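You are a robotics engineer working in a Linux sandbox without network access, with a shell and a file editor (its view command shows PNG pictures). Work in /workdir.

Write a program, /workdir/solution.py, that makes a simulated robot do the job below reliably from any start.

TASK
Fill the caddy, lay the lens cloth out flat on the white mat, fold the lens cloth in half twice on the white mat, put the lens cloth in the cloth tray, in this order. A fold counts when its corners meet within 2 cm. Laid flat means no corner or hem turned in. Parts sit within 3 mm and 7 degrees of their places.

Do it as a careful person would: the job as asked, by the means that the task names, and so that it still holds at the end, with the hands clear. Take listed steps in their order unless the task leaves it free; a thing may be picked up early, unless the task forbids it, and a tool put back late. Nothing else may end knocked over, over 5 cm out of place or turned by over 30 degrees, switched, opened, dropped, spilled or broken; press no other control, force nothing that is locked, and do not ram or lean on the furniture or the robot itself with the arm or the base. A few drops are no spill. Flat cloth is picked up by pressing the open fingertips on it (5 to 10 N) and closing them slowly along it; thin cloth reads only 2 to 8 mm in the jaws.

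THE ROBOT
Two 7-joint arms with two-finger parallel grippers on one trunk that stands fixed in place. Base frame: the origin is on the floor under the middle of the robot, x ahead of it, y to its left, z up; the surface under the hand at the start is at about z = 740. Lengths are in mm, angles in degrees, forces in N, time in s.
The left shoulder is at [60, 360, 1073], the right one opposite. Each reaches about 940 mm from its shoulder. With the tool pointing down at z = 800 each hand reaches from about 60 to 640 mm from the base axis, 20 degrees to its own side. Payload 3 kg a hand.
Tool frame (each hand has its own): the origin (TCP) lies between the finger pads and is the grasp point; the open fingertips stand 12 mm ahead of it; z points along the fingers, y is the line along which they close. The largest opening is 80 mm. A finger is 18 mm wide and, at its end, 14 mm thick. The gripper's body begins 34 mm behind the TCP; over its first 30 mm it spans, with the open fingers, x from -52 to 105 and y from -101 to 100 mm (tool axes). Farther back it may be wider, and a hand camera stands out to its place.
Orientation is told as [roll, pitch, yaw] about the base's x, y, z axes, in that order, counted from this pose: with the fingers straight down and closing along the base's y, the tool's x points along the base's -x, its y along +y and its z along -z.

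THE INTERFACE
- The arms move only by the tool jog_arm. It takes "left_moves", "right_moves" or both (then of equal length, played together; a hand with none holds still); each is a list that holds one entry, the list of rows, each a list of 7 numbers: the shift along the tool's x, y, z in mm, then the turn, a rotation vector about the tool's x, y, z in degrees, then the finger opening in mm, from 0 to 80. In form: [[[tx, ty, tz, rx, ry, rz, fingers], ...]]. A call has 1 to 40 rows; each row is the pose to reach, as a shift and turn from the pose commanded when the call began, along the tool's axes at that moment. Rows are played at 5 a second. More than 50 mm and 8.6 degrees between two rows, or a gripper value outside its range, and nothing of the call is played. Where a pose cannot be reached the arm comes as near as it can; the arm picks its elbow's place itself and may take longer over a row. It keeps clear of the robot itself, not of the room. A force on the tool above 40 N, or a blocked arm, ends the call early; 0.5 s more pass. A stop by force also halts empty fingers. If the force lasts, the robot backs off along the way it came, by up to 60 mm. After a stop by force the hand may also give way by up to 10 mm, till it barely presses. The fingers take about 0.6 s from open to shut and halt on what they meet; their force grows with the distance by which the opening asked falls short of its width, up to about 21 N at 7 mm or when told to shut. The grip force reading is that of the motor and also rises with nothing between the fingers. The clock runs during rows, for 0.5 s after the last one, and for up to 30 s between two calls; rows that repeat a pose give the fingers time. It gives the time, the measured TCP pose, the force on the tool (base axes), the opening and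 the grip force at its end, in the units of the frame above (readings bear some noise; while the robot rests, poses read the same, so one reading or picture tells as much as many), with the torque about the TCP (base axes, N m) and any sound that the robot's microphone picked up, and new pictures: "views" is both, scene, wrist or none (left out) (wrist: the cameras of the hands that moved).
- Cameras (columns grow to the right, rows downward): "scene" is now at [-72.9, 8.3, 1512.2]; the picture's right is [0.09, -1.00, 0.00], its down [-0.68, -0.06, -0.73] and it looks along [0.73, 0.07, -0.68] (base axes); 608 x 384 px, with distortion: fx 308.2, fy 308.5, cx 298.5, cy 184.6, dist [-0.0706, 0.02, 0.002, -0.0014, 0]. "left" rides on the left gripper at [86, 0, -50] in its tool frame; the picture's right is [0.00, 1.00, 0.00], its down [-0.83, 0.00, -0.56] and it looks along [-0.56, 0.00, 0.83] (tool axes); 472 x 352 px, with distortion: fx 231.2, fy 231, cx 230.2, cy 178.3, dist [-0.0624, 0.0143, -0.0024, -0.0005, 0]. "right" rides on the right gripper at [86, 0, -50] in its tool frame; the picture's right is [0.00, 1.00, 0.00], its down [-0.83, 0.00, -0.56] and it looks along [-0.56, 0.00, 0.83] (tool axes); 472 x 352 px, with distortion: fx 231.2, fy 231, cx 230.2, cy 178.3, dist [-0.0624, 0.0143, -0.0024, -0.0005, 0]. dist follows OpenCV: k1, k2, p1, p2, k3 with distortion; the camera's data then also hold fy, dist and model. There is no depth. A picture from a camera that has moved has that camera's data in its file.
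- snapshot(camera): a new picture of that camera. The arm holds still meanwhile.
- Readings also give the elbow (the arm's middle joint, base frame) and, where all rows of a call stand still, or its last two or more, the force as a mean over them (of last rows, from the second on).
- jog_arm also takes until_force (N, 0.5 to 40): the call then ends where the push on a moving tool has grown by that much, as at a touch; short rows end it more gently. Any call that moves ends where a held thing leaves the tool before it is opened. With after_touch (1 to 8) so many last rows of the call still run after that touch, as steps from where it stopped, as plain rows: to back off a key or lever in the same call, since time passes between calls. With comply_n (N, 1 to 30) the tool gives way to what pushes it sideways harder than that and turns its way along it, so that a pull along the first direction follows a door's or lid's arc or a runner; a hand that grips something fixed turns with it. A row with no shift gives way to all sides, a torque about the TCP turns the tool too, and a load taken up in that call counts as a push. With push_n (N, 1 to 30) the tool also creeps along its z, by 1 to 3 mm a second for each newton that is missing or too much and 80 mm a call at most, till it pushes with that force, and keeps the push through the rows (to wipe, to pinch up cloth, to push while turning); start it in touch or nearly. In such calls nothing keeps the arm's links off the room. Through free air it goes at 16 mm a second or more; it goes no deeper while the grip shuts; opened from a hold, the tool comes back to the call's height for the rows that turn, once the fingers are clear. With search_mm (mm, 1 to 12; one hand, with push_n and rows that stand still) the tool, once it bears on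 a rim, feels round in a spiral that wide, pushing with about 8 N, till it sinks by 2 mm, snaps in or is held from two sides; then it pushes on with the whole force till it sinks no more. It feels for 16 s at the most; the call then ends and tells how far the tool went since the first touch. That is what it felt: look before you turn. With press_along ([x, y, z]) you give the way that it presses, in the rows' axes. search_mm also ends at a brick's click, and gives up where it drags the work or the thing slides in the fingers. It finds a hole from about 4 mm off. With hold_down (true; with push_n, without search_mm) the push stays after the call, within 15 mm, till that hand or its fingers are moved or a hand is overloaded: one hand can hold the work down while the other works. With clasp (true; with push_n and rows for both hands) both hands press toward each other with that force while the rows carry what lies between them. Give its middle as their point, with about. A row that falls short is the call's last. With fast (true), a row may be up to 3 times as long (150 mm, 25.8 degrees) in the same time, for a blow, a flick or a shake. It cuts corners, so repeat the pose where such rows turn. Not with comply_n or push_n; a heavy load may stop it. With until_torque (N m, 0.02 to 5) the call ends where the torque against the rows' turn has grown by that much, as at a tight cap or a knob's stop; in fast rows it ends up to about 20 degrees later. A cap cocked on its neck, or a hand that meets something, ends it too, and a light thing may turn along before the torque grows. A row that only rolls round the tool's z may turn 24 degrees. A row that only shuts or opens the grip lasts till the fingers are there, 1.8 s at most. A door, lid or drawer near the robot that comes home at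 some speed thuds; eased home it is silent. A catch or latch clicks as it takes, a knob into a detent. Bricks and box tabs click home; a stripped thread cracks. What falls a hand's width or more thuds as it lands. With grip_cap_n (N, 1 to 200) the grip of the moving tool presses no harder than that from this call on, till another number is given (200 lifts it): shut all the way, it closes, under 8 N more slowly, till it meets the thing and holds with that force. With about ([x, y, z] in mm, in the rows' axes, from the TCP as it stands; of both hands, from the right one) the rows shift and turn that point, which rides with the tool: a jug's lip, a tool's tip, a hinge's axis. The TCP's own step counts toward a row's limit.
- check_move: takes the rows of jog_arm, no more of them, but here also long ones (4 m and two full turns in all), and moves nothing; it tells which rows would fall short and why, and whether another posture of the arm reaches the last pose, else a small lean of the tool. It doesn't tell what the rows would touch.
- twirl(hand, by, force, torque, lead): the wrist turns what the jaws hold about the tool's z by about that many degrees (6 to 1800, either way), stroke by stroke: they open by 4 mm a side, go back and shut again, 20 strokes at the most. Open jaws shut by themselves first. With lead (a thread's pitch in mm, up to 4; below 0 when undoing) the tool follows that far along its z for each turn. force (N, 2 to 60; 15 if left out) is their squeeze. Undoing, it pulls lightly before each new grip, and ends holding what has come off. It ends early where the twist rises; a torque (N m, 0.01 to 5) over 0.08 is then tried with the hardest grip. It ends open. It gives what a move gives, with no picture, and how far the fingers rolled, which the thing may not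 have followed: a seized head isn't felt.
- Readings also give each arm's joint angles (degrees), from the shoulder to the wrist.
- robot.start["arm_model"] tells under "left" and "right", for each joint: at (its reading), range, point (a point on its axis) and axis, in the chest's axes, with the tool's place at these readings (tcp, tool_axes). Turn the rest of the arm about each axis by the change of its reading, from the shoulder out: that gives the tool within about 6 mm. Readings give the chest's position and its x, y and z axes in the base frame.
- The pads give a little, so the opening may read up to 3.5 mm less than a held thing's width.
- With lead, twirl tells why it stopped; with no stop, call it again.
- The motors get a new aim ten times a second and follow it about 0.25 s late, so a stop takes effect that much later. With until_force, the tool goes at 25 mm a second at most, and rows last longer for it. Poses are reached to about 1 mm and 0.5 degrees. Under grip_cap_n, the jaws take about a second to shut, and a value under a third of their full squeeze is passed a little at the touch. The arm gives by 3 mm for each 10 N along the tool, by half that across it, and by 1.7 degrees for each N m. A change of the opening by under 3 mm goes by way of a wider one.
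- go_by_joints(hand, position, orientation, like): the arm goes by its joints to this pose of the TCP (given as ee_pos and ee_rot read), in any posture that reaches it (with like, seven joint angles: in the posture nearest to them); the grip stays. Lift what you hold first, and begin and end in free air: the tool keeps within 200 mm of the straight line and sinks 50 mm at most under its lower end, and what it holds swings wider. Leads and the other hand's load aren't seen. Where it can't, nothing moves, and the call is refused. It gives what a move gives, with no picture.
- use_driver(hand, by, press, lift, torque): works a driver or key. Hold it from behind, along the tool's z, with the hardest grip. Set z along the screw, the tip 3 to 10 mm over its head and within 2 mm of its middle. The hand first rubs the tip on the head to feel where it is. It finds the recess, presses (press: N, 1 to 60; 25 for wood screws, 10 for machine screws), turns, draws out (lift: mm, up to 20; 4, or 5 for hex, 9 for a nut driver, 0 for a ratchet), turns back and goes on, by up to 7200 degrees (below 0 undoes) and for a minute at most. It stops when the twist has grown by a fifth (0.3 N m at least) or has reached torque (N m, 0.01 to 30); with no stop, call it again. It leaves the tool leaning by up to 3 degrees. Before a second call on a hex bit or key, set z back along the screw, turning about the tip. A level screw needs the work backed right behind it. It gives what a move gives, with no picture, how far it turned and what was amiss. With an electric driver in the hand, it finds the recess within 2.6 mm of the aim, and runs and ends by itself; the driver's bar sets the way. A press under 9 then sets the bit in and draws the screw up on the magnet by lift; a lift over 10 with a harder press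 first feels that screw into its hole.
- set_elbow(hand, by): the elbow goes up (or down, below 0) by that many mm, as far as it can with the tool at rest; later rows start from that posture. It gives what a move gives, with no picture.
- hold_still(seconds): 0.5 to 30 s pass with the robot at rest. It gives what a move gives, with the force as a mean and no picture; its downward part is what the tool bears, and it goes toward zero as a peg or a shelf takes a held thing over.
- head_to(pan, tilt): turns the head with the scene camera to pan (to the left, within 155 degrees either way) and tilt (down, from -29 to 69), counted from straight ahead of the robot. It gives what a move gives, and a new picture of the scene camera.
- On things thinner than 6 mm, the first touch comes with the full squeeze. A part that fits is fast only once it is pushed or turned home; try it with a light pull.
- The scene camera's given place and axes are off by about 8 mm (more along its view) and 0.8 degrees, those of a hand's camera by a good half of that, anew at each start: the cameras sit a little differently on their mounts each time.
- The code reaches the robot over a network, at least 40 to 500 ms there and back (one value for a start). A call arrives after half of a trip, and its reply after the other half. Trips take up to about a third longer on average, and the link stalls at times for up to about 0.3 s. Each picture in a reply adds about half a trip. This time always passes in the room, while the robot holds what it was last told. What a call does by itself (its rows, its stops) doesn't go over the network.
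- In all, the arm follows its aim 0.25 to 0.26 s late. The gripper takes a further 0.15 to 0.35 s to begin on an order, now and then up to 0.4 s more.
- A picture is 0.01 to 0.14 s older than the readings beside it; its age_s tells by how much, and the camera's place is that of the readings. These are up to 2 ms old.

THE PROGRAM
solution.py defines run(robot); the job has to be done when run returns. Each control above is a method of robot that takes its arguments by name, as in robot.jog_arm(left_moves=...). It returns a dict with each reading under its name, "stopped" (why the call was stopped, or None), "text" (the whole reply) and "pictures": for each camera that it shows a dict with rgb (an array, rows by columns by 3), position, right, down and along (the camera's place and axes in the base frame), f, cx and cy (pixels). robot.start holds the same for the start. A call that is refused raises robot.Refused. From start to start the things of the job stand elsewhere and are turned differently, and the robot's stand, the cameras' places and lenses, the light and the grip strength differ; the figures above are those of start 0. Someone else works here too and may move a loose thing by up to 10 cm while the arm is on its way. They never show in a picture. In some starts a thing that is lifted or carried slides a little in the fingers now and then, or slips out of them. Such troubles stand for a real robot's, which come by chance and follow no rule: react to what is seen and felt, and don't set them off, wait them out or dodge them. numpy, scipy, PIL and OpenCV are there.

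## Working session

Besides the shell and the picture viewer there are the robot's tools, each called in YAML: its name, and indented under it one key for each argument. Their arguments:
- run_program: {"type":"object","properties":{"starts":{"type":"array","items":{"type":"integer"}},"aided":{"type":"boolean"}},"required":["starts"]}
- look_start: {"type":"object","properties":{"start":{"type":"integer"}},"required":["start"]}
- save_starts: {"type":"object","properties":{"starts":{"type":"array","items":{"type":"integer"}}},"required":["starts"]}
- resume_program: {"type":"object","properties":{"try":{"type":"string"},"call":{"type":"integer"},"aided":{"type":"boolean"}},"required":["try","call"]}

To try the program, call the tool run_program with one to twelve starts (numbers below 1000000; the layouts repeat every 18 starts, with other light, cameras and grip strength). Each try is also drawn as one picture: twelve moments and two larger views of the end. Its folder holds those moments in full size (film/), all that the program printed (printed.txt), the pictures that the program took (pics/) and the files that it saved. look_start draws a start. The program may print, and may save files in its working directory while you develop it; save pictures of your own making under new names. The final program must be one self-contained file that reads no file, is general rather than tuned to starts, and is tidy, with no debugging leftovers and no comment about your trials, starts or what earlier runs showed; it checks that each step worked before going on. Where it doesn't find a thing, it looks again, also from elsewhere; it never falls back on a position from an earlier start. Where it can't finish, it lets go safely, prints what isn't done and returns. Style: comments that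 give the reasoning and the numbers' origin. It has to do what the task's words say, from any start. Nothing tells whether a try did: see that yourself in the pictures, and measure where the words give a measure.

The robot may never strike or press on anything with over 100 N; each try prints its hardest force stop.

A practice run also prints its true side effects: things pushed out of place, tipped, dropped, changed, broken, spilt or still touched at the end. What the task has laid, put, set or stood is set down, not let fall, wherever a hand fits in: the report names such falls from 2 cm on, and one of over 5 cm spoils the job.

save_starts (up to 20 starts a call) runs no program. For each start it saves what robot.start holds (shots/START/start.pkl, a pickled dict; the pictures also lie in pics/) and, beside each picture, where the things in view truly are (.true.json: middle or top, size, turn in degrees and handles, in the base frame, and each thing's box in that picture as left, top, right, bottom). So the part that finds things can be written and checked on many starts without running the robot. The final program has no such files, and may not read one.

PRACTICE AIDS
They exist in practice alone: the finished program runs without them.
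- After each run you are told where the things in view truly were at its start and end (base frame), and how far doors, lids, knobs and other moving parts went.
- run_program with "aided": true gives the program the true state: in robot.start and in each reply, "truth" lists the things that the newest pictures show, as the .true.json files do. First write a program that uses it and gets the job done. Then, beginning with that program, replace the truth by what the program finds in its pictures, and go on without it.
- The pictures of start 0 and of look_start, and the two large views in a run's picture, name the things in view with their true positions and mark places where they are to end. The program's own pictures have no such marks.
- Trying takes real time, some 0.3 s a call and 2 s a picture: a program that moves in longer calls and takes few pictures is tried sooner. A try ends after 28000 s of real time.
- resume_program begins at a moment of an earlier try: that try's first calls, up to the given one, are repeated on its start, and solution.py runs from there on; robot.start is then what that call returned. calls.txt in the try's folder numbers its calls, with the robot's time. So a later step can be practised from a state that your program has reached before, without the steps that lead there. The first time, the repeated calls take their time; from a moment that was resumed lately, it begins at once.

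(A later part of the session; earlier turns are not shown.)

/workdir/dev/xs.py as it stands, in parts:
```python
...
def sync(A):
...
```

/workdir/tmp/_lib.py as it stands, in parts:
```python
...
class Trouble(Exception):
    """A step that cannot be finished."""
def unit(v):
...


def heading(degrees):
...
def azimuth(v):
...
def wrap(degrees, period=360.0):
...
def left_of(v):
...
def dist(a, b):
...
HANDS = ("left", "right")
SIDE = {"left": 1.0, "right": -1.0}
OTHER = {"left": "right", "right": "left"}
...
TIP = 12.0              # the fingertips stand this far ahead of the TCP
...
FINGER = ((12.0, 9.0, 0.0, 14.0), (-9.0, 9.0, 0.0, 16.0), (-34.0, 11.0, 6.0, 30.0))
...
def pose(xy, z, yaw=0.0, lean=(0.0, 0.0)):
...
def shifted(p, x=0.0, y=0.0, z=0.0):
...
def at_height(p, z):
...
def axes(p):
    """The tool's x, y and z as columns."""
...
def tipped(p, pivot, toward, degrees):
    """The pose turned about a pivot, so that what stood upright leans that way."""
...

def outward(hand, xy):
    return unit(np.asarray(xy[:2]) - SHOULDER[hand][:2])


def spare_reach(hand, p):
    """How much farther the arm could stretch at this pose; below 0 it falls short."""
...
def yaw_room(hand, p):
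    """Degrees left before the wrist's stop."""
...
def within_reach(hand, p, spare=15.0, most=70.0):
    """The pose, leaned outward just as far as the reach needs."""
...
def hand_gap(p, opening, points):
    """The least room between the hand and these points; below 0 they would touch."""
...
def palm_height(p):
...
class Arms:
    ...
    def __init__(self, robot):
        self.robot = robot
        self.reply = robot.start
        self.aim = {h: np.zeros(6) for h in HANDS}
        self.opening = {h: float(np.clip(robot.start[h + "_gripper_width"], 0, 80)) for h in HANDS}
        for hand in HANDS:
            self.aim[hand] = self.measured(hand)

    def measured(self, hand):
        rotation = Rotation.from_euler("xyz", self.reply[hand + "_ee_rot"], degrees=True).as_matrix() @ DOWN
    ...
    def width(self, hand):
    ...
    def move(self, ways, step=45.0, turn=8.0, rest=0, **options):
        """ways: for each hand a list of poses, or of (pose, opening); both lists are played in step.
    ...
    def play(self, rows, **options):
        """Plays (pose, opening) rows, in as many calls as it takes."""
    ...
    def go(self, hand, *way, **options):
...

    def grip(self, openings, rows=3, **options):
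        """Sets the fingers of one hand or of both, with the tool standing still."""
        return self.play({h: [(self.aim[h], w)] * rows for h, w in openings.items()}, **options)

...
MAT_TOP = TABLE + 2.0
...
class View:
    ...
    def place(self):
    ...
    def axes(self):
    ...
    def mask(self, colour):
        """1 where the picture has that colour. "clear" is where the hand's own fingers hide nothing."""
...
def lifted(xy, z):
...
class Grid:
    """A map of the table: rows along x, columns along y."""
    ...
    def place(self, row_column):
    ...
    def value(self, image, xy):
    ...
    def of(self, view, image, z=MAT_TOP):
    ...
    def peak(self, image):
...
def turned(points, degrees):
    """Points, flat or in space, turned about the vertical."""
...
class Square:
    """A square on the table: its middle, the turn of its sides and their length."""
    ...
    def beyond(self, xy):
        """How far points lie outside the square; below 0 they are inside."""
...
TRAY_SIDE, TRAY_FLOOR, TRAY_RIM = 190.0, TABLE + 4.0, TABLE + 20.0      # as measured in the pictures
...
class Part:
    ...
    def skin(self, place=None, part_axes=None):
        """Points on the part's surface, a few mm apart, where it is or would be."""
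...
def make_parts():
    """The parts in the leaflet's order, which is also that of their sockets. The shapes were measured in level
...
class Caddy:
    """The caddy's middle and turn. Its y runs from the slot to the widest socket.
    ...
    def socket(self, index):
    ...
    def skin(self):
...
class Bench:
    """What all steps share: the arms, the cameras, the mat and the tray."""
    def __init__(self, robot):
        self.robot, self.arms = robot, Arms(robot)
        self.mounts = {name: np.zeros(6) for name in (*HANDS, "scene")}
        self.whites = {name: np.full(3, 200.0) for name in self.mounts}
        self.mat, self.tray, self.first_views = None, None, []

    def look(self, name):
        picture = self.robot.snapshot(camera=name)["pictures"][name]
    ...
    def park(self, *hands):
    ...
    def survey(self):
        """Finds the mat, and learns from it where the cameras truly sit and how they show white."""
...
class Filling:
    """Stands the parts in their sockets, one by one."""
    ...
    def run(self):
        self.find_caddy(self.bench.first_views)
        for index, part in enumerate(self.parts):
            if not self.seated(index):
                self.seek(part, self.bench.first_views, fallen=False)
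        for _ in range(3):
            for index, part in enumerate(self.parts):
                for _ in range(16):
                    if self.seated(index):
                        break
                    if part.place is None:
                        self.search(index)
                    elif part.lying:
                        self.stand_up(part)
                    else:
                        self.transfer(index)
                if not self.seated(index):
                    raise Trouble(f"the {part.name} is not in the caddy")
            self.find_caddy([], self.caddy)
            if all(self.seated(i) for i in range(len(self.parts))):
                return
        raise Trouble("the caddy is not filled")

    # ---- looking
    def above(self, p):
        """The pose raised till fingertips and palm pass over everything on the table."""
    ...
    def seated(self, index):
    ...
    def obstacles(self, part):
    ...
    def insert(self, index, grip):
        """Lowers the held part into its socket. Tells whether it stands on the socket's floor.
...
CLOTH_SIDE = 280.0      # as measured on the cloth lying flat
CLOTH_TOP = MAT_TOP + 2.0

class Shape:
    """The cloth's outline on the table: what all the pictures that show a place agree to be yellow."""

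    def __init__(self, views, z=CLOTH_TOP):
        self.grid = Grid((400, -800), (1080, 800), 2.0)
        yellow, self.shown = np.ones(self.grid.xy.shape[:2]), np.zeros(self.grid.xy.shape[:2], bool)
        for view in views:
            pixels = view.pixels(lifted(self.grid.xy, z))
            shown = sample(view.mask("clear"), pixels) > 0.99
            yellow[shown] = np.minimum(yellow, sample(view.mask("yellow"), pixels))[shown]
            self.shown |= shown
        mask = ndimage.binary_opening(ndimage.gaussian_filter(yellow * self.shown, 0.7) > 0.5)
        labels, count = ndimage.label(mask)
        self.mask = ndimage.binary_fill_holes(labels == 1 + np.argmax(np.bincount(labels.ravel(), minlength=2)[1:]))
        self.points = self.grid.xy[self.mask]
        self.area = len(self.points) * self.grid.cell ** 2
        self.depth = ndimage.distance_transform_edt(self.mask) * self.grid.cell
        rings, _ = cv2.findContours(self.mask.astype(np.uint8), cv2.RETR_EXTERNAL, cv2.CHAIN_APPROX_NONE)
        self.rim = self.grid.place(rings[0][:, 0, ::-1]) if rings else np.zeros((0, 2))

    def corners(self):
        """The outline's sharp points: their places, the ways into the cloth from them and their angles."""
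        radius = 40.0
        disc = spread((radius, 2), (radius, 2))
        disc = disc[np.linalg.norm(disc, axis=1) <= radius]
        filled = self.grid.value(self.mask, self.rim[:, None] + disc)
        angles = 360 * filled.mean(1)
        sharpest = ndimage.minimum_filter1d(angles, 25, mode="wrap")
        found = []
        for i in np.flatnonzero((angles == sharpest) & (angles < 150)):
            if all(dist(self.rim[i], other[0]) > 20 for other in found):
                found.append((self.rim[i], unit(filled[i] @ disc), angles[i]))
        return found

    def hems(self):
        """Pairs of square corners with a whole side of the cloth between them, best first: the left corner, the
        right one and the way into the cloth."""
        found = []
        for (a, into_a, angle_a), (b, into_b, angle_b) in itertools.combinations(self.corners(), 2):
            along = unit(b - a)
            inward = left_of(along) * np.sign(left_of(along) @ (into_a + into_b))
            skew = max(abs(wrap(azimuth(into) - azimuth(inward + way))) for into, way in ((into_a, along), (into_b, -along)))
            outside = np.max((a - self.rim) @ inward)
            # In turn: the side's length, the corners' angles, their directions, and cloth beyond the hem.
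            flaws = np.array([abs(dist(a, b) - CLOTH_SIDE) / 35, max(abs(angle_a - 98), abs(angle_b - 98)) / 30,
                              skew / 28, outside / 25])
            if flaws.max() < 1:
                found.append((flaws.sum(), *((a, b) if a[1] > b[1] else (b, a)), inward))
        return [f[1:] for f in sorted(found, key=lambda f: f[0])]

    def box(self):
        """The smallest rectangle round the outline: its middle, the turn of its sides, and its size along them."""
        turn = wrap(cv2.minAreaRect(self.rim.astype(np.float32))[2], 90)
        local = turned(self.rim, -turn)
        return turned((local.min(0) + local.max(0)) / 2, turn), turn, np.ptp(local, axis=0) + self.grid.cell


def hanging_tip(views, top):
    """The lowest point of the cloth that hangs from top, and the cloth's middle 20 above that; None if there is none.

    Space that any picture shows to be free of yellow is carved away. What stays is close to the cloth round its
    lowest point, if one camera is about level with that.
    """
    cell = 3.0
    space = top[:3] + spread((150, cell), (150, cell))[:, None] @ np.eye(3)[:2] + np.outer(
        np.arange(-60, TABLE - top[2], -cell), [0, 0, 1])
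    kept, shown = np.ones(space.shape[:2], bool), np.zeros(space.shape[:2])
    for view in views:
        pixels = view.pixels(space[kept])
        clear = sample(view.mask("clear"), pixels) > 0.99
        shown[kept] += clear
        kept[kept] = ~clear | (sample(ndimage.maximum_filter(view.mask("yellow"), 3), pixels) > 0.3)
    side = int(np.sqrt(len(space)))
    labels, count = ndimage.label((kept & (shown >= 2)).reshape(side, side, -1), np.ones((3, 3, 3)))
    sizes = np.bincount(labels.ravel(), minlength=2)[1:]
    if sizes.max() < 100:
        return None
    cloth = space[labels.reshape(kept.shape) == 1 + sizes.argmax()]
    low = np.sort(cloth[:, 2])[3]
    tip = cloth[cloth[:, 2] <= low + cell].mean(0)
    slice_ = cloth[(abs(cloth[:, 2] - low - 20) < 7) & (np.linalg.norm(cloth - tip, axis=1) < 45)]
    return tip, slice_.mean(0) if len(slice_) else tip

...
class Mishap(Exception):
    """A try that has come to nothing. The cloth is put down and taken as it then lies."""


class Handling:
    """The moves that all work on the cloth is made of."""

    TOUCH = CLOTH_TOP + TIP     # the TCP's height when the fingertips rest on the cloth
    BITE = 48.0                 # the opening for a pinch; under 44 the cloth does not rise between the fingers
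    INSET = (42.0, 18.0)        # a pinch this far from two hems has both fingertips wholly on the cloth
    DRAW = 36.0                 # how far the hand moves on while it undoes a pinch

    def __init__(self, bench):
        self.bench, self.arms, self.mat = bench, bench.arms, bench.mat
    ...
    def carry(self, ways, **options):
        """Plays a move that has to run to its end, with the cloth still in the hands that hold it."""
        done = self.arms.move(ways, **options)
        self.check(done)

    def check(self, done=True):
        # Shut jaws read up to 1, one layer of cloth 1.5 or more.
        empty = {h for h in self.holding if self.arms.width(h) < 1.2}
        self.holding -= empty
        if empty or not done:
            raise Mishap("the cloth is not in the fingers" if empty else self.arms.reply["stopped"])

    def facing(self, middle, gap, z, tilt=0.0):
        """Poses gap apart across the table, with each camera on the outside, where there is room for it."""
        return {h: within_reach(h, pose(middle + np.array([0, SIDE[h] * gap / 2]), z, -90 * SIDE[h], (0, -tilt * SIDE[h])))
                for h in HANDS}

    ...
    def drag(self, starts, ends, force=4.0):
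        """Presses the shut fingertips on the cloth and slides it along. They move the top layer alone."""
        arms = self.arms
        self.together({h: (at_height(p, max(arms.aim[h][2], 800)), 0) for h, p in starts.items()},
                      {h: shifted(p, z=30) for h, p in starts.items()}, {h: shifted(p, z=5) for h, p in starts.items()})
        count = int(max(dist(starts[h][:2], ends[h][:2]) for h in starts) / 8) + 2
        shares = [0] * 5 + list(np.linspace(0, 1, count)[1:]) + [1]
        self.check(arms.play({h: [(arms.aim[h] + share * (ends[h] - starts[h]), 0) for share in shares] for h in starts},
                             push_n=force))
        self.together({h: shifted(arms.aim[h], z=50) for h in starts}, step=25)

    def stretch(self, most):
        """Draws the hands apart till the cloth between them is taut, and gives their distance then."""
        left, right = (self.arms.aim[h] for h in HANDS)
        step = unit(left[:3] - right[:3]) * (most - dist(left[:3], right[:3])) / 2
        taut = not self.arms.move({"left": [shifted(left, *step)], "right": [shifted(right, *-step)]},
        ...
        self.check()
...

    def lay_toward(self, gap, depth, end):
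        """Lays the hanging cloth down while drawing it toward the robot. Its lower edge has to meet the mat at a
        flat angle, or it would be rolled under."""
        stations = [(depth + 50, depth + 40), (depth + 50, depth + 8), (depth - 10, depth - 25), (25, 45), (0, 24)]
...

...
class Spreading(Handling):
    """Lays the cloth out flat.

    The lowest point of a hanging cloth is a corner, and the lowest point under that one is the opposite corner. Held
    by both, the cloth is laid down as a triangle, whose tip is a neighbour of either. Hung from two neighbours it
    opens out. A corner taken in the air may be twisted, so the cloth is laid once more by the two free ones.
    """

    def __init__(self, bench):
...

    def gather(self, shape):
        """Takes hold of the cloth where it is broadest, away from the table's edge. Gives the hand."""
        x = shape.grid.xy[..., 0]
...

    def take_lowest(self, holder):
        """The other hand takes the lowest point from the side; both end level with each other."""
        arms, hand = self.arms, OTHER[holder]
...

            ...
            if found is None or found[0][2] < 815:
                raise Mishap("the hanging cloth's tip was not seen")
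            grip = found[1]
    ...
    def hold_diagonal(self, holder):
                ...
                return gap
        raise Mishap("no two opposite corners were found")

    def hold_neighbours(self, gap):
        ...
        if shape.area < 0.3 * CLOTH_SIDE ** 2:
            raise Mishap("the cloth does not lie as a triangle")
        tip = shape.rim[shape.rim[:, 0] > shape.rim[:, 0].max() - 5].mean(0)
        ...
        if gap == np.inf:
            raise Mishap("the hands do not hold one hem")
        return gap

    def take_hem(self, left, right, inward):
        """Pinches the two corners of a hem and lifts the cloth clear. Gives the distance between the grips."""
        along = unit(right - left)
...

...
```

```bash
cd /workdir; mkdir -p old; cp -r src old/src_1800
python3 - <<'E'
import re
p='src/10_arms.py'; s=open(p).read()
s=s.replace('''def outward(hand, xy):''','''def spun(p, pivot, degrees):
    """The pose turned about the vertical through a pivot."""
    return pose(pivot + turned(p[:2] - pivot, degrees), p[2], p[3] + degrees, turned(p[4:], degrees))


def on_edge(xy, z, yaw, lean):
    """The pose that has the fingertips' low edge at this point, or their middle if they are level."""
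    p = pose(xy, z, yaw, lean)
    tool = axes(p)
    return shifted(p, *-(tool @ [-FINGER[0][1] * np.sign(round(tool[2, 0], 2)), 0, TIP]))


def outward(hand, xy):''')
s=s.replace('''    def grip(self, openings''','''    def sync(self, hands):
        """Takes the aim from the readings. After a push they agree only once the tool is in free air again."""
        for hand in hands:
            self.aim[hand] = self.measured(hand)

    def grip(self, openings''')
s=s.replace('''        for hand in HANDS:
            self.aim[hand] = self.measured(hand)

    def measured''','''        self.sync(HANDS)

    def measured''')
open(p,'w').write(s)
p='src/50_bench.py'; s=open(p).read()
s=s.replace('''        self.mat, self.tray, self.first_views = None, None, []
''','''        self.mat, self.tray, self.first_views = None, None, []
        self.obstacles = np.zeros((0, 3))       # points on the filled caddy
''')
open(p,'w').write(s)
p='src/60_caddy.py'; s=open(p).read()
s=s.replace('''            if all(self.seated(i) for i in range(len(self.parts))):
                return
''','''            if all(self.seated(i) for i in range(len(self.parts))):
                self.bench.obstacles = self.obstacles(None)
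                return
''')
open(p,'w').write(s)

p='src/70_sheet.py'; s=open(p).read()
a=s.index('class Shape:'); b=s.index('    def corners(self)')
s=s[:a]+'''class Shape:
    """The cloth's outline on the table, as one picture shows it.

    middle, turn and size are those of the smallest rectangle round it; size[0] runs ahead and size[1] across.
    """

    def __init__(self, view, z=CLOTH_TOP):
        self.grid = Grid((400, -800), (1080, 800), 2.0)
        shown = self.grid.of(view, view.mask("clear"), z) > 0.99
        yellow = self.grid.of(view, view.mask("yellow"), z) * shown
        labels, _ = ndimage.label(ndimage.binary_opening(ndimage.gaussian_filter(yellow, 0.7) > 0.5))
        self.mask = ndimage.binary_fill_holes(labels == 1 + np.argmax(np.bincount(labels.ravel(), minlength=2)[1:]))
        self.points = self.grid.xy[self.mask]
        self.share = len(self.points) * (self.grid.cell / CLOTH_SIDE) ** 2      # of the flat cloth's area
        self.found = self.share > 0.08
        if self.found:
            self.whole = shown[ndimage.binary_dilation(self.mask, iterations=2)].all()
            self.depth = ndimage.distance_transform_edt(self.mask) * self.grid.cell
            rings, _ = cv2.findContours(self.mask.astype(np.uint8), cv2.RETR_EXTERNAL, cv2.CHAIN_APPROX_NONE)
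            self.rim = self.grid.place(rings[0][:, 0, ::-1])
            self.turn = wrap(cv2.minAreaRect(self.rim.astype(np.float32))[2], 90)
            local = turned(self.rim, -self.turn)
            self.middle = turned((local.min(0) + local.max(0)) / 2, self.turn)
            self.size = np.ptp(local, axis=0) + self.grid.cell

    def at(self, ahead, left):
        return self.middle + turned([ahead, left], self.turn)

    def span(self, way, aside=0.0):
        """Where the outline begins and ends on a line along way that passes aside of the middle."""
        offsets = self.points - self.middle
        along = offsets[abs(offsets @ left_of(way) - aside) < 12] @ way
        return np.percentile(along, [0.5, 99.5]) + [-1, 1] if len(along) else np.zeros(2)

    def blunt(self):
        """The most that a corner of the rectangle lacks, as the leg of the triangle that is cut off."""
        local = turned(self.rim - self.middle, -self.turn)
        return self.size.sum() / 2 - min((local @ way).max() for way in ((1, 1), (1, -1), (-1, 1), (-1, -1)))

    def is_oblong(self, least, most, fill):
        return bool(np.all((least <= self.size) & (self.size <= most))
                    and self.share * CLOTH_SIDE ** 2 >= fill * self.size.prod())

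'''+s[b:]
a=s.index('    def box(self)'); b=s.index('def hanging_tip')
s=s[:a].rstrip()+'\n\n\n'+s[b:]
s=s.replace('''            skew = max(abs(wrap(azimuth(into) - azimuth(inward + way))) for into, way in ((into_a, along), (into_b, -along)))
''','''            skew = max(abs(wrap(azimuth(into) - azimuth(inward + way)))
                       for into, way in ((into_a, along), (into_b, -along)))
''').replace('labels, count = ndimage.label((kept','labels, _ = ndimage.label((kept')
open(p,'w').write(s+'\n')
E
cat > src/80_cloth.py <<'E'

# --------------------------------------------------------------------------------- handling the cloth

class Mishap(Exception):
    """A try that has come to nothing. The cloth is put down and taken as it then lies."""


class Handling:
    """The moves that all work on the cloth is made of."""

    EMPTY = 1.15        # shut jaws read up to 1.0, with cloth between them 1.5 or more
    HOVER = 900.0       # at this height the hand passes over the filled caddy

    def __init__(self, bench):
        self.bench, self.arms, self.mat = bench, bench.arms, bench.mat
        self.holding = set()
        # The flat cloth's place: 7 inside the mat's near edge for the reach, and as far from the caddy as can be.
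        room = (self.mat.side - CLOTH_SIDE) / 2
        caddy_side = np.sign(bench.obstacles[:, 1].mean() - self.mat.middle[1])
        self.place = self.mat.middle + [7 - room, caddy_side * (10 - room)]
        self.near_hand = "left" if self.mat.middle[1] > 0 else "right"      # the one on the mat's side

    # ---- poses

    def fits(self, hand, p):
        """Whether the arm reaches the pose with room between the hand and the table, and the caddy."""
        return (spare_reach(hand, p) >= 6 and palm_height(p) >= MAT_TOP + 6 and yaw_room(hand, p) >= -10
                and hand_gap(p, 60, self.bench.obstacles) >= 8)

    def touching(self, hand, xy, yaws, z=CLOTH_TOP):
        """The most upright pose with both fingertips on the cloth at xy; None if there is none. It leans only about
        the line along which the fingers close, so that they press alike."""
        for lean, yaw in itertools.product(range(0, 39, 2), yaws):
            p = on_edge(xy, z, yaw, lean * heading(yaw) * np.sign(heading(yaw) @ outward(hand, xy)))
            if self.fits(hand, p):
                return p
        return None

    def far_yaws(self, hand, xy):
        """Camera outside, for work near by; else with the camera turned up, which lets the hand lean farthest."""
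        return [-90 * SIDE[hand]] + [azimuth(outward(hand, xy)) - a * SIDE[hand] for a in (180, 160, 195, 140)]

    def facing(self, middle, gap, z, tilt=0.0):
        """Poses gap apart across the table, with each camera on the outside, where there is room for it."""
        return {h: within_reach(h, pose(middle + np.array([0, SIDE[h] * gap / 2]), z, -90 * SIDE[h],
                                        (0, -tilt * SIDE[h]))) for h in HANDS}

    def raised(self, hand, z=HOVER):
        return at_height(self.arms.aim[hand], max(self.arms.aim[hand][2], z))

    # ---- moves

    def carry(self, ways, **options):
        """Plays a move that has to run to its end, with the cloth still in the hands that hold it."""
        self.check(self.arms.move(ways, **options))

    def together(self, *stations, **options):
        self.carry({h: [s[h] for s in stations] for h in stations[0]}, **options)

    def check(self, done=True):
        empty = {h for h in self.holding if self.arms.width(h) < self.EMPTY}
        self.holding -= empty
        if empty or not done:
            raise Mishap("the cloth is not in the fingers" if empty else self.arms.reply["stopped"])

    def come_down(self, poses, opening, short=7.0):
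        """Brings the hands to just above these poses. Two hands take up their stance apart and then close in."""
        if None in [p if p is None else 0 for p in poses.values()]:
            raise Mishap("the cloth is out of reach")
        apart = 110 * (len(poses) - 1)
        self.together({h: self.raised(h) for h in poses},
                      {h: (shifted(at_height(p, self.HOVER + 30), y=apart * SIDE[h]), opening) for h, p in poses.items()},
                      {h: at_height(p, self.HOVER) for h, p in poses.items()},
                      {h: shifted(p, z=40) for h, p in poses.items()},
                      {h: shifted(p, z=short) for h, p in poses.items()}, rest=1)
        self.arms.sync(poses)

    def lift(self, hands, height, way=(0.0, 0.0), step=20.0):
        self.together({h: shifted(self.arms.aim[h], *way, height) for h in hands}, step=step, rest=1)
        self.arms.sync(hands)

    def pinch(self, takes, opening=48.0, force=7.5):
        """Presses the open fingertips on the cloth and closes them slowly along it. With an opening under 44 the
        cloth would not rise between them."""
        self.come_down(takes, opening)
        openings = [opening] * 6 + list(np.arange(opening - 4, 0, -4)) + [0, 0, 0]
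        done = self.arms.play({h: [(self.arms.aim[h], w) for w in openings] for h in takes}, push_n=force)
        self.holding |= set(takes)
        self.check(done)

    def release(self, hands):
        self.holding -= set(hands)
        self.arms.grip({h: 48 for h in hands}, rows=2)
        self.lift(hands, 110, step=30)

    def put_down(self):
        """After a mishap: lays what a hand still holds on the mat, and raises the open hands."""
        arms = self.arms
        holders = [h for h in HANDS if arms.width(h) >= self.EMPTY and h in self.holding]
        holder = holders[0] if holders and max(arms.aim[h][2] for h in holders) > MAT_TOP + 60 else None
        self.holding = set()
        free = [h for h in HANDS if h != holder]
        arms.grip({h: max(arms.opening[h], 48) for h in free}, rows=2)
        arms.move({h: [self.raised(h), shifted(self.raised(h), y=120 * SIDE[h])] for h in free}, step=30, rest=1)
        arms.sync(HANDS)
        if holder:
            self.bench.park(*free)
            way = [within_reach(holder, pose(self.place + [x, 0], z, -90 * SIDE[holder]))
                   for x, z in ((20, max(arms.aim[holder][2], 1000)), (20, 900), (-50, MAT_TOP + 45))]
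            arms.go(holder, *way, step=30)
            arms.grip({holder: 70}, rows=2)
            arms.go(holder, self.raised(holder), step=30)

    # ---- looking

    def view_from_above(self, hand, xy, yaw=0.0, beside=None):
        """The camera stands 340 over the table, and the whole flat cloth shows clear of the fingers. An empty other
        hand goes out of the way, to its own side of xy or of beside."""
        arms, other = self.arms, OTHER[hand]
        ways = {hand: within_reach(hand, pose(xy - 90 * heading(yaw), 1030, yaw))}
        if not self.holding:
            ways[other] = pose((460, (xy if beside is None else beside)[1] + 400 * SIDE[other]), 1030, -20 * SIDE[other])
        # Hands that have worked side by side part before they turn.
        apart = 110 * (dist(arms.aim[hand][:3], arms.aim[other][:3]) < 300)
        self.carry({h: [self.raised(h), shifted(self.raised(h), y=apart * SIDE[h]), (p, 80)] for h, p in ways.items()},
                   rest=2)
        return self.bench.look(hand)

    def find(self, near):
        """The cloth's outline from straight above. If it is not near that place, the head and the hands look round."""
        def places():
            yield near
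            self.bench.park(*HANDS)
            from_head = Shape(self.bench.look("scene"))
            if from_head.found:
                yield from_head.middle
            yield from (self.mat.middle + [-60, aside] for aside in (0, -300, 300, -550))

        for xy in places():
            for _ in range(3):
                shape = Shape(self.view_from_above("right" if xy[1] < 0 else "left", xy))
                if not shape.found or shape.whole and dist(shape.middle, xy) < 90:
                    break
                xy = shape.middle - [25 * (not shape.whole), 0]
            if shape.found:
                return shape
        raise Trouble("the lens cloth was not found")


class Spreading(Handling):
    """Lays the cloth out flat.

    The lowest point of a hanging cloth is a corner, and the lowest point under that one is the opposite corner. Held
    by both, the cloth is laid down as a triangle, whose tip is a neighbour of either. Hung from two neighbours it
    opens out. A corner taken in the air may be twisted, so the cloth is laid once more by the two free ones. What
    rucks are left are then drawn out with the fingertips.
    """

    INSET = (42.0, 18.0)        # a pinch this far from two hems has both fingertips wholly on the cloth

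    def __init__(self, bench):
        super().__init__(bench)
        self.drags, self.relays = 0, 0

    def between_arms(self, most):
        """A y as near to the robot's middle as is within most of the cloth's place."""
        return np.clip(0, self.place[1] - most, self.place[1] + most)

    def spread(self, shape):
        """One step toward a flat cloth, chosen by how it lies. Gives where it lies then."""
        if shape.is_oblong(240, 300, 0.88) and self.drags < 5:
            self.drags += 1
            return self.iron(shape)
        self.drags = 0
        takes = self.hem_grips(shape)
        if takes and self.relays < 2:
            self.relays += 1
            return self.lay_away(self.take_hem(*takes))
        self.relays = 0
        gap = self.hold_neighbours(self.hold_diagonal(self.gather(shape)))
        end = np.array([self.mat.middle[0] - 190, self.between_arms(40)])
        self.lay_toward(gap - 4, CLOTH_SIDE - 25, end)
        self.release(HANDS)
        return end + [90, 0]

    def gather(self, shape):
        """Takes hold of the cloth where it is broadest, away from the table's edge. Gives the hand."""
        _, xy = shape.grid.peak((np.minimum(shape.depth, 40) + shape.grid.xy[..., 0] / 50) * (shape.depth > 0))
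        hand = "right" if xy[1] < 60 else "left"
        self.pinch({hand: self.touching(hand, xy, self.far_yaws(hand, xy), CLOTH_TOP + 4)}, opening=72, force=5)
        self.lift([hand], 80, step=15)
        return hand

    def take_lowest(self, holder):
        """The other hand takes the lowest point from the side; both end level with each other."""
        arms, hand = self.arms, OTHER[holder]
        # Between the shoulders, but over the mat, should the cloth slip.
        spot = np.array([self.mat.middle[0] - 60, np.clip(0, self.mat.middle[1] - 130, self.mat.middle[1] + 50)])
        top = within_reach(holder, pose(spot, 1200, -90 * SIDE[holder]))
        yaw = azimuth(outward(hand, spot)) - 25 * SIDE[hand]

        def aside(point, back, across=0.0):
            # Leaning by 60 the camera looks level, and the palm passes the cloth above the tip.
            return pose(point[:2] - back * heading(yaw) + across * SIDE[hand] * heading(yaw + 90), point[2], yaw,
                        60 * heading(yaw))

        middle = lifted(spot, 980)
        self.carry({holder: [within_reach(holder, at_height(arms.aim[holder], 1170)), top],
                    hand: [(self.raised(hand, 1000), 80), aside(middle, 190, 130)]}, rest=4)
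        views = [self.bench.look(hand)]
        self.carry({hand: [aside(middle, 200, -30)]}, rest=2)
        for last in (False, True):
            views.append(self.bench.look(hand))
            found = hanging_tip(views, top)
            # The diagonal is 396 long, so no tip hangs lower than that, nor far from the plumb line.
            if found is None or found[0][2] < 815 or dist(found[0][:2], spot) > 130:
                raise Mishap("the hanging cloth's tip was not seen")
            grip = found[1]
            if not last:
                self.carry({hand: [aside(grip + [0, 0, 25], 130)]}, rest=2)
        self.carry({hand: [aside(grip, 70), aside(grip, -2)]}, step=25, rest=1)
        arms.grip({hand: 0}, rows=2)
        self.holding.add(hand)
        self.check()
        # On an arc, so that the hands keep their distance.
        gap = np.clip(dist(top[:3], grip) - 25, 170, 320)
        ends = self.facing(spot, gap, 1120, 10)
        vias = {h: (arms.aim[h] + ends[h]) / 2 for h in HANDS}
        between = vias[hand][:3] - vias[holder][:3]
        wider = unit(between) * (gap - np.linalg.norm(between)) / 2
        self.together({hand: shifted(vias[hand], *wider), holder: shifted(vias[holder], *-wider)}, ends, step=35)

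    def drop_end(self, hand):
        self.holding.discard(hand)
        self.arms.grip({hand: 80}, rows=2)
        self.carry({hand: [shifted(self.arms.aim[hand], y=110 * SIDE[hand], z=20)]})

    def stretch(self, most):
        """Draws the hands apart till the cloth between them is taut, and gives their distance then."""
        left, right = (self.arms.aim[h] for h in HANDS)
        step = unit(left[:3] - right[:3]) * (most - dist(left[:3], right[:3])) / 2
        taut = not self.arms.move({"left": [shifted(left, *step)], "right": [shifted(right, *-step)]},
                                  step=2.5, until_force=2.5)
        self.check()
        return dist(*(self.arms.aim[h][:3] for h in HANDS)) if taut else np.inf

    def hold_diagonal(self, holder):
        """Gives the distance between the grips: near opposite corners they are 355 to 380 apart, else under 325."""
        self.take_lowest(holder)
        for _ in range(3):
            self.drop_end(holder)
            holder = OTHER[holder]
            self.take_lowest(holder)
            gap = self.stretch(410)
            if 335 < gap < np.inf:
                return gap
        raise Mishap("no two opposite corners were found")

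    def lay_toward(self, gap, depth, end):
        """Lays the hanging cloth down while drawing it toward the robot. Its lower edge has to meet the mat at a
        flat angle, or it would be rolled under."""
        stations = [(depth + 50, depth + 40), (depth + 50, depth + 8), (depth - 10, depth - 25), (25, 45), (0, 24)]
        self.together(*[self.facing(end + [x, 0], gap, MAT_TOP + z, 8) for x, z in stations], step=30, rest=1)

    def hold_neighbours(self, gap):
        """From the diagonal hold: lays the triangle, and one hand changes over to the upper layer's tip."""
        hand, holder = self.near_hand, OTHER[self.near_hand]
        middle = np.array([self.mat.middle[0] - 140, self.between_arms(80)])
        self.lay_toward(gap - 6, 205, middle)
        self.release([hand])
        shape = Shape(self.view_from_above(hand, middle + [90, 20 * SIDE[hand]], -80 * SIDE[hand]))
        if shape.share < 0.3:
            raise Mishap("the cloth does not lie as a triangle")
        tip = shape.rim[shape.rim[:, 0] > shape.rim[:, 0].max() - 5].mean(0)
        to_free, to_held = (unit(middle + [0, SIDE[h] * gap / 2] - tip) for h in (hand, holder))
        take = self.touching(hand, tip + 52 * to_free + 30 * to_held, [azimuth(to_held)])
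        self.pinch({hand: take}, opening=60)
        self.lift([hand], 30, 20 * to_held)
        self.together(self.facing(middle + [60, 40 * SIDE[holder]], 200, 900, 10),
                      self.facing(middle + [90, 0], 200, 1110, 10), step=30, rest=1)
        self.arms.sync(HANDS)
        gap = self.stretch(300)
        if gap == np.inf:
            raise Mishap("the hands do not hold one hem")
        return gap

    def hem_grips(self, shape):
        """Poses for pinching both corners of a hem that runs across, and the way into the cloth; None if there are
        none. Corners on the near side may lie under a fold unless most of the cloth is open."""
        for left, right, inward in sorted(shape.hems(), key=lambda hem: hem[2][0] > 0):
            along = unit(right - left)
            if abs(along[0]) < 0.6 and (inward[0] < 0 or shape.share > 0.7):
                takes = {h: self.touching(h, corner + self.INSET[0] * inward + self.INSET[1] * SIDE[h] * along,
                                          [azimuth(along) + 90 - 90 * SIDE[h]]) for h, corner in zip(HANDS, (left, right))}
                if all(p is not None for p in takes.values()):
                    return takes, inward
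        return None

    def take_hem(self, takes, inward):
        """Pinches the two corners of a hem and lifts the cloth clear. Gives the distance between the grips."""
        self.pinch(takes)
        gap = dist(*(p[:2] + TIP * axes(p)[:2, 2] for p in takes.values()))
        self.lift(HANDS, 80, 40 * inward)
        self.together(self.facing([self.place[0] - 50, self.between_arms(40)], gap, 1060), step=35, rest=2)
        return gap

    def lay_away(self, gap):
        """Lays the hanging cloth down away from the robot, as near to its place as the hands reach."""
        depth = CLOTH_SIDE - self.INSET[0]
        end = np.array([self.place[0] + CLOTH_SIDE / 2 - self.INSET[0], self.between_arms(40)])
        while any(np.linalg.norm(p[4:]) > 13 for p in self.facing(end, gap, MAT_TOP + 22).values()):
            end[0] -= 4
        stations = [(depth + 45, depth + 40), (depth + 45, depth + 8), (depth - 15, depth - 25), (15, 60), (0, 45), (0, 22)]
        self.together(*[self.facing(end - [x, 0], gap, MAT_TOP + z) for x, z in stations], step=25, rest=1)
        self.release(HANDS)
        return end + [self.INSET[0] - CLOTH_SIDE / 2, 0]

    def iron(self, shape):
        """Slides the cloth by the two corners of one hem, which draws out the rucks behind them. The far corners
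        take it to its place; if it is there already, the near ones take it 50 back."""
        half = CLOTH_SIDE / 2
        end = 1 if shape.middle[0] + shape.size[0] / 2 < self.place[0] + half - 18 else -1
        # The cloth lags 8 behind the fingertips.
        goal = self.place + [8 if end > 0 else min(-50, shape.middle[0] - shape.size[0] / 2 + half - 45 - self.place[0]), 0]
        goal[0] = max(goal[0], self.place[0] - 65)
        starts, ends = {}, {}
        for hand in HANDS:
            corner = np.array([end, SIDE[hand]])
            for inset in sorted(spread((40, 5), (20, 5)) + [60, 40], key=sum):
                start = shape.at(*corner * (shape.size / 2 - inset))
                finish = goal + corner * ([half, half + 1] - inset)
                far = finish if end > 0 else start
                p = shape.grid.value(shape.depth, start[None])[0] > 14 and [self.touching(hand, far, self.far_yaws(hand, far))]
                if p and p[0] is not None:
                    starts[hand], ends[hand] = (shifted(p[0], *(xy - far)) for xy in (start, finish))
                    break
            else:
                raise Mishap("the cloth's corners are out of reach")
        self.drag(starts, ends)
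        return goal

    def drag(self, starts, ends, force=4.0):
        """Presses the shut fingertips on the cloth and slides it along. They move the top layer alone."""
        arms = self.arms
        self.come_down(starts, 0, short=5)
        count = int(max(dist(starts[h][:2], ends[h][:2]) for h in HANDS) / 8) + 2
        shares = [0] * 5 + list(np.linspace(0, 1, count)[1:]) + [1]
        self.check(arms.play({h: [(arms.aim[h] + share * (ends[h] - starts[h]), 0) for share in shares] for h in HANDS},
                             push_n=force))
        self.lift(HANDS, 50, step=25)
E
cat > src/85_fold.py <<'E'


class Folding(Spreading):
    """Folds the flat cloth twice and puts it in the tray.

    For a fold both hands pinch the middle line and lift it, so that the halves hang side by side and their ends meet
    by their own weight. Then they are laid down together.
    """

    # For laying halves 140 long: how far the fingertips are short of their goal, how high, and how far they trail
    # the hand. Trailing fingers hold the crease as it is going to lie, which keeps the layers in line.
    LAYING = ((180, 156, 22), (180, 124, 22), (120, 91, 22), (25, 31, 8), (0, 8, 0))
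    CREASE = 24.0       # the crease comes to lie this far beyond the fingertips

    def run(self):
        """Goes on from how the cloth is seen to lie. A step that has spoilt it leads back to spreading."""
        stages = ((None, self.spread), (self.is_flat, self.fold_first), (self.is_halved, self.fold_second),
                  (self.is_quartered, self.tow), (self.is_stowed, None))
        stage, near = 0, Shape(self.bench.first_views[0])
        near = near.middle if near.found else self.place
        for _ in range(40):
            try:
                shape = self.find(near)
                near = shape.middle
                stage = next((s for s in (stage + 1, stage) if s and stages[s][0](shape)), 0)
                if stages[stage][1] is None:
                    return
                near = stages[stage][1](shape)
            except Mishap:
                near = self.place if self.holding else near
                self.put_down()
        raise Trouble("the cloth would not lie as it should")

    def on_mat(self, shape):
        return self.mat.beyond(shape.rim).max() < 1

    def is_flat(self, shape):
        return (self.on_mat(shape) and shape.is_oblong(272, 292, 0.94) and shape.blunt() < 22
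                and abs(shape.turn - self.mat.turn) < 8 and shape.middle[0] < self.place[0] + 20)

    def is_halved(self, shape):
        return self.on_mat(shape) and shape.is_oblong((130, 268), (154, 292), 0.9) and abs(shape.turn) < 12

    def is_quartered(self, shape):
        return self.on_mat(shape) and shape.is_oblong(130, 158, 0.85) and abs(shape.turn) < 20

    def is_stowed(self, shape):
        return self.bench.tray.beyond(shape.rim).max() < 8 and shape.is_oblong(120, 172, 0.78)

    # ---- folding

    def laying(self, takes, middle, turn, end, way):
        """The stations from the pinch at middle to the end of the laying; the cloth is set square on the way."""
        pivot = lifted(middle, CLOTH_TOP)
        return [{h: shifted(tipped(spun(p, middle, self.mat.turn - turn), pivot, way, trail),
                            *(end - middle - back * way), height) for h, p in takes.items()}
                for back, height, trail in self.LAYING]

    def lay_ridge(self, stations, way):
        """Lifts the pinched line and lays it. The hands move on as they open, which tips the crease over flat."""
        self.lift(HANDS, 50, step=15)
        self.together({h: shifted(self.arms.aim[h], z=115) for h in HANDS}, step=20, rest=2)
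        self.together(stations[0], step=25, turn=4, rest=3)
        self.together(*stations[1:], step=20, turn=4, rest=1)
        self.holding = set()
        steps = ((0, 10), (0, 20), (8, 30), (18, 40), (28, 50), (38, 50), (45, 50), (45, 50))
        self.arms.play({h: [(shifted(p, *(on * way)), opening) for on, opening in steps] for h, p in stations[-1].items()})
        self.lift(HANDS, 100, step=30)

    def fold_first(self, shape):
        """Folds along the line across the table, by a pinch 22 inside either side hem."""
        spans = {h: shape.span(heading(shape.turn), SIDE[h] * (shape.size[1] / 2 - 22)) for h in HANDS}
        middle = shape.at(np.mean(list(spans.values())), 0)
        ends = shape.span(heading(shape.turn + 90))
        takes = {h: self.touching(h, middle + (hem - 22 * SIDE[h]) * heading(shape.turn + 90), [shape.turn - 90 * SIDE[h]])
                 for h, hem in zip(("right", "left"), ends)}
        self.pinch(takes, opening=62)
        # The crease goes 12 inside the mat's near edge, for the far hand's reach in the second fold.
        way = -heading(self.mat.turn)
        end = np.array([self.mat.middle[0] - self.mat.side / 2 + 12 + self.CREASE, self.place[1]])
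        self.lay_ridge(self.laying(takes, middle, shape.turn, end, way), way)
        return end + [CLOTH_SIDE / 4 - self.CREASE, 0]

    def fold_second(self, shape):
        """Folds the strip along the line ahead, with both layers in each hand.

        Fingertips move only the layer that they touch. So one hand pinches on the very crease, where the layers are
        one. At the other end the upper hem is first slid back, and the fingertips then come down on both hems.
        """
        arms, far, near = self.arms, self.near_hand, OTHER[self.near_hand]
        ahead, left = heading(shape.turn), heading(shape.turn + 90)
        way = heading(self.mat.turn + 90) * np.sign(self.bench.tray.middle[1] - self.mat.middle[1])
        # The half that comes to lie below goes the long way round the crease, so it is given 3 more.
        aside = shape.span(left).mean() - 3 * np.sign(way @ left)
        middle, (crease, hem) = shape.at(0, aside), shape.span(ahead, aside)

        # The near hand leans back by 38, camera up, to leave room for the other's palm.
        def near_at(x):
            return on_edge(middle + x * ahead, CLOTH_TOP, shape.turn - 180 * SIDE[near], 38 * ahead)

        def far_at(x, lean):
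            return on_edge(middle + x * ahead, CLOTH_TOP, shape.turn - 180 * SIDE[far], -lean * ahead)

        takes = {near: near_at(crease + 4), far: far_at(hem - 7, 14)}
        self.come_down({near: takes[near], far: far_at(hem + 9, 1)}, 62, short=5)
        arms.play({near: [(arms.aim[near], 62)] * 6}, push_n=7.5, press_along=(-axes(takes[near])[2]).tolist())
        slide = [(9, 1)] * 6 + [(5, 1), (1, 1), (-3, 1), (-7, 1), (-7, 1), (-7, 4), (-7, 7), (-7, 10)] + [(-7, 14)] * 3
        offset = arms.aim[far] - far_at(hem + 9, 1)
        self.check(arms.play({far: [(far_at(hem + x, lean) + offset, 62) for x, lean in slide]}, push_n=6))
        # Thin cloth gliding into the jaws can read as a thing that has left them, which ends the call.
        if not arms.play({h: [(arms.aim[h], w) for w in [*range(58, 0, -4), 0, 0, 0]] for h in HANDS}):
            arms.grip({h: 0 for h in HANDS}, rows=2)
        self.holding = set(HANDS)
        self.check()
        # As far toward the tray as both hands reach, with the crease 5 inside the mat at the most.
        for on in np.arange(self.mat.side / 2 - self.CREASE - 5, -60, -5):
            end = np.array([middle[0], self.mat.middle[1]]) + on * way
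            stations = self.laying(takes, middle, shape.turn, end, way)
            if all(spare_reach(h, shifted(p, *(45 * way))) > -8 and spare_reach(h, p) > 4 for h, p in stations[-1].items()):
                break
        self.lay_ridge(stations, way)
        return end + (self.CREASE - CLOTH_SIDE / 4) * way

    # ---- to the tray

    def tow(self, shape):
        """Takes all layers at the last crease and draws the cloth low over the table into the tray. Hanging from
        one hand it would lose its shape."""
        arms, hand = self.arms, "right" if self.bench.tray.middle[1] < self.mat.middle[1] else "left"
        tray = self.find_tray(hand, shape.middle)
        facing = shape.turn + 90 * SIDE[hand]
        out = heading(facing)
        # The outer fingertip comes down 6 outside the crease and pushes it up against the inner one.
        opening, off_middle = 46.0, 5.0
        grip = shape.at(off_middle, 0) + (shape.span(out, -off_middle * SIDE[hand])[1] + 6 - opening) * out
        way, lean = self.tow_way(hand, grip, facing, tray, off_middle)

        def held(xy, z, toward, roll=0.0):
            lean_way = heading(toward - 90 * SIDE[hand])
            return on_edge(xy, z, toward - 270 * SIDE[hand], lean * lean_way - roll * heading(toward))

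        take = held(grip + opening / 2 * out, CLOTH_TOP, facing, self.ROLL)
        self.come_down({hand: take}, opening, short=8)
        openings = [opening] * 7 + list(np.arange(opening - 4, 0, -4)) + [0, 0, 0]
        # The hand moves as the fingers close, a row later as they do, so that the inner one stands still.
        rows = [(shifted(arms.aim[hand], *((before - opening) / 2 * out)), now)
                for now, before in zip(openings, [opening] + openings)]
        done = arms.play({hand: rows}, push_n=self.PRESS, press_along=(-axes(take)[2]).tolist())
        self.holding.add(hand)
        self.check(done)
        self.lift([hand], 12)
        self.carry({hand: [held(*station) for station in way]}, step=25, turn=6, rest=1)
        self.holding = set()
        xy, z, toward = way[-1]
        steps = ((0, 8), (0, 16), (4, 22), (9, 28), (14, 28), (14, 28))
        arms.play({hand: [(held(xy + on * heading(toward), z, toward), w) for on, w in steps]})
        self.lift([hand], 80)
        return tray.middle

    ROLL, PRESS = 1.0, 16.0

    def find_tray(self, hand, beside):
        """The tray is loose, so it is looked for anew."""
        for offset in ((-40, 0), (-100, 120), (-100, -120)):
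            tray = find_tray([self.view_from_above(hand, self.bench.tray.middle + offset, beside=beside)])
            if tray is not None:
                self.bench.tray = tray
                return tray
        raise Trouble("the cloth tray was not found")

    def tow_way(self, hand, grip, facing, tray, off_middle):
        """Stations (place, height, the way the crease faces) from the grip into the tray, and the hand's lean."""
        entry = facing + wrap(tray.turn - facing, 90)
        end = tray.middle + 42 * heading(entry) + off_middle * heading(entry - 90 * SIDE[hand])
        t = np.linspace(0, 1, 200)[:, None]
        for run_in, lean in sorted(itertools.product(range(150, 0, -30), range(24, 40, 2)), key=lambda c: c[1] - c[0] / 15):
            curve = ((1 - t) ** 3 * grip + 3 * t * (1 - t) ** 2 * (grip + 40 * heading(facing))
                     + 3 * t * t * (1 - t) * (end - run_in * heading(entry)) + t ** 3 * end)
            gone = np.r_[0, np.cumsum(np.linalg.norm(np.diff(curve, axis=0), axis=1))]
            way, tail = [], grip - 55 * heading(facing)
            for s in np.linspace(0, gone[-1], int(gone[-1] / 12) + 2)[1:]:
                xy, to_go = np.array([np.interp(s, gone, c) for c in curve.T]), gone[-1] - s
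                # The cloth follows like a trailer, with its middle 55 behind the grip; at last it is set square.
                tail = xy - 55 * unit(xy - tail)
                toward = azimuth(xy - tail) + np.interp(to_go, (30, 170), (1, 0)) * wrap(entry - azimuth(xy - tail))
                z = np.interp(to_go, (0, 10, 70, 170, 230), TRAY_RIM + np.array([-4, 0, 30, 30, 5]))
                way.append((xy, min(z, CLOTH_TOP + 6 + s / 2.5), toward))
            if all(spare_reach(hand, on_edge(xy, z, a - 270 * SIDE[hand], lean * heading(a - 90 * SIDE[hand]))) > 5
                   for xy, z, a in way):
                break
        return way, lean
E
cat > src/99_main.py <<'E'


def run(robot):
    bench, undone = Bench(robot), "filling the caddy, and all work on the lens cloth"
    try:
        bench.survey()
        Filling(bench).run()
        undone = "laying out, folding and stowing the lens cloth"
        Folding(bench).run()
    except (Trouble, robot.Refused) as trouble:
        print(f"Not done: {undone} ({trouble}).")
    bench.park(*HANDS)
E
cat > dev/t_fit.py <<'E'
import sys; sys.path.insert(0,'/workdir/dev')
from shots import *
from types import SimpleNamespace as NS
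from _lib import *
T={0:(100,850,-239,-83),1:(-200,943,-471,-73),2:(100,918,-220,-67),3:(200,893,-94,-97),4:(200,899,-131,-110),5:(200,903,-111,-86),6:(200,896,-119,-105),7:(200,863,-103,-81),8:(100,931,-208,-86),11:(100,909,-223,-103),13:(250,836,-68,-88),14:(200,925,-114,-64)}
def mk(m):
    b=NS(arms=None,mat=Square((740,m),0,340),obstacles=None)
    cad=Caddy(np.array([810,m+315.]),0); parts=make_parts()
    for i,p in enumerate(parts): p.place,p.axes=lifted(cad.socket(i),Caddy.FLOOR),np.eye(3)
    b.obstacles=np.concatenate([cad.skin()]+[p.skin() for p in parts]); return Folding(b)
if __name__=='__main__':
  for m in (100,200,250,-200):
    f=mk(m); print('m',m,'place',f.place,'obst',f.bench.obstacles.min(0).round(),f.bench.obstacles.max(0).round())
    for h in HANDS:
        for inset in sorted(spread((40, 5), (20, 5)) + [60, 40], key=sum):
            xy=f.place+[8,0]+np.array([1,SIDE[h]])*(140-inset); p=f.touching(h,xy,f.far_yaws(h,xy))
            if p is not None: print('  far drag',h,inset,p.round(),round(yaw_room(h,p))); break
        xy=f.place+[0,SIDE[h]*118]; print('  fold1',h,f.touching(h,xy,[-90*SIDE[h]]))
        xy=np.array([750,f.between_arms(40)+SIDE[h]*122]); print('  hem',h,f.touching(h,xy,[-90*SIDE[h]]))
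  for k,(m,x,y,a) in T.items():
    f=mk(m); g=np.array([657,max(m-146,25)+10.]) if m>0 else np.array([657,-290.])
    way,lean=f.tow_way('right',g,-90,Square((x,y),a,190),5)
    print(k,'lean',lean,'n',len(way),'spare',round(min(spare_reach('right',on_edge(xy,z,t+270,lean*heading(t+90))) for xy,z,t in way)),'yawroom',round(min(yaw_room('right',on_edge(xy,z,t+270,lean*heading(t+90))) for xy,z,t in way)),'facing',[int(w[2]) for w in way[::3]],'travel',[int(azimuth(b[0]-a_[0])) for a_,b in zip(way[::3],way[1::3])])
E
python3 dev/t_fit.py
```

```text
m 100 place [717.  80.] obst [785. 308. 748.] [835. 531. 856.]
  far drag left [20. 20.] [ 853.  201.  757. -172.    6.    1.] 29
  fold1 left [717. 198. 756. -90.   0.   0.]
  hem left [750. 162. 756. -90.   0.   0.]
  far drag right [20. 20.] [849. -39. 758. 202.  20.   8.] 9
  fold1 right [717. -38. 756.  90.   0.   0.]
  hem right [750. -82. 756.  90.   0.   0.]
m 200 place [717. 180.] obst [785. 408. 748.] [835. 631. 856.]
  far drag left [20. 20.] [ 845.  300.  756. -164.    0.    0.] 29
  fold1 left [717. 298. 756. -90.   0.   0.]
  hem left [750. 262. 756. -90.   0.   0.]
  far drag right [35. 20.] [830.  60. 759. 209.  32.  17.] 9
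  fold1 right [717.  62. 756.  90.   0.   0.]
  hem right [750.  18. 756.  90.   0.   0.]
m 250 place [717. 230.] obst [785. 458. 748.] [835. 681. 856.]
  far drag left [20. 20.] [ 845.  350.  756. -181.    0.    0.] 9
  fold1 left [717. 348. 756. -90.   0.   0.]
  hem left [750. 312. 756. -90.   0.   0.]
  far drag right [65. 20.] [800. 110. 759. 212.  30.  19.] 9
  fold1 right [7.17000000e+02 1.18308388e+02 7.57608976e+02 9.00000000e+01
 7.34788079e-16 1.20000000e+01]
  hem right [7.50000000e+02 7.33437070e+01 7.58015877e+02 9.00000000e+01
 9.79717439e-16 1.60000000e+01]
m -200 place [ 717. -220.] obst [785.   8. 748.] [835. 231. 856.]
  far drag left [65. 25.] [ 800. -105.  759. -192.   37.   -8.] 29
  fold1 left None
  hem left None
  far drag right [20. 20.] [ 845. -340.  756.   90.    0.    0.] 100
  fold1 right [ 717. -338.  756.   90.    0.    0.]
  hem right [ 750. -302.  756.   90.    0.    0.]
0 lean 24 n 32 spare 59 yawroom -11 facing [-87, -72, -61, -55, -51, -51, -55, -64, -73, -80, -82] travel [-58, -48, -47, -47, -49, -51, -55, -59, -65, -72, -81]
1 lean 38 n 32 spare -29 yawroom -49 facing [-85, -67, -53, -45, -39, -36, -38, -47, -57, -68, -73] travel [-48, -37, -34, -33, -32, -31, -31, -31, -32, -34, -51]
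2 lean 38 n 34 spare 2 yawroom -20 facing [-86, -71, -60, -53, -49, -46, -45, -48, -53, -59, -66, -67] travel [-57, -48, -45, -44, -43, -43, -42, -42, -42, -43, -45]
3 lean 32 n 28 spare 8 yawroom -26 facing [-85, -60, -42, -32, -28, -41, -61, -80, -95, -97] travel [-33, -20, -19, -21, -26, -33, -44, -61, -82]
4 lean 32 n 31 spare 8 yawroom -25 facing [-85, -63, -47, -38, -33, -32, -50, -71, -91, -108, -109] travel [-39, -27, -25, -26, -29, -33, -40, -51, -69, -93]
5 lean 34 n 30 spare 7 yawroom -26 facing [-85, -62, -45, -35, -31, -32, -48, -63, -77, -86] travel [-37, -24, -23, -24, -27, -32, -39, -49, -63, -78]
6 lean 30 n 30 spare 6 yawroom -25 facing [-85, -62, -46, -36, -32, -34, -54, -74, -93, -105] travel [-37, -25, -23, -25, -28, -33, -41, -54, -74, -95]
7 lean 24 n 27 spare 21 yawroom -19 facing [-86, -63, -47, -38, -37, -49, -62, -74, -81] travel [-41, -26, -26, -29, -34, -41, -51, -63, -75]
8 lean 38 n 34 spare 4 yawroom -20 facing [-86, -71, -59, -52, -48, -45, -43, -51, -62, -73, -84, -86] travel [-55, -46, -44, -42, -42, -41, -41, -41, -42, -43, -46]
11 lean 24 n 35 spare 7 yawroom -23 facing [-85, -66, -53, -45, -41, -39, -40, -49, -67, -83, -97, -103] travel [-46, -36, -34, -35, -36, -39, -42, -47, -55, -66, -81, -99]
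13 lean 24 n 26 spare 36 yawroom -9 facing [-86, -66, -51, -43, -47, -59, -73, -84, -88] travel [-45, -32, -32, -35, -42, -51, -62, -74, -86]
14 lean 38 n 31 spare -23 yawroom -22 facing [-86, -68, -54, -45, -40, -36, -40, -47, -55, -62, -63] travel [-49, -38, -35, -33, -32, -32, -32, -32, -33, -35]
```

```bash
cd /workdir; ls runs/048_start16/film runs/047_start16/film | head -20; python3 - <<'E'
import cv2,glob
fs=sorted(glob.glob('/workdir/runs/031_start16/film/*'))
print(len(fs),[cv2.imread(f).shape for f in fs[-3:]])
E
```

```text
runs/047_start16/film:
00_396s.png
01_396s.png
02_396s.png
03_417s.png
04_417s.png
05_417s.png
06_417s.png
07_417s.png
08_417s.png
09_437s.png
10_437s.png
11_437s.png

runs/048_start16/film:
00_396s.png
01_396s.png
02_417s.png
03_417s.png
04_417s.png
12 [(400, 640, 3), (400, 640, 3), (400, 640, 3)]
```

```bash
cd /workdir; python3 - <<'E'
import cv2,glob,numpy as np
fs=sorted(glob.glob('/workdir/runs/031_start16/film/*'))
a=cv2.imread(fs[-1]); b=cv2.imread(sorted(glob.glob('/workdir/runs/047_start16/film/*'))[-1])
cv2.imwrite('tmp/a.png',np.hstack([a,b]))
E
```

```text
(no output)
```

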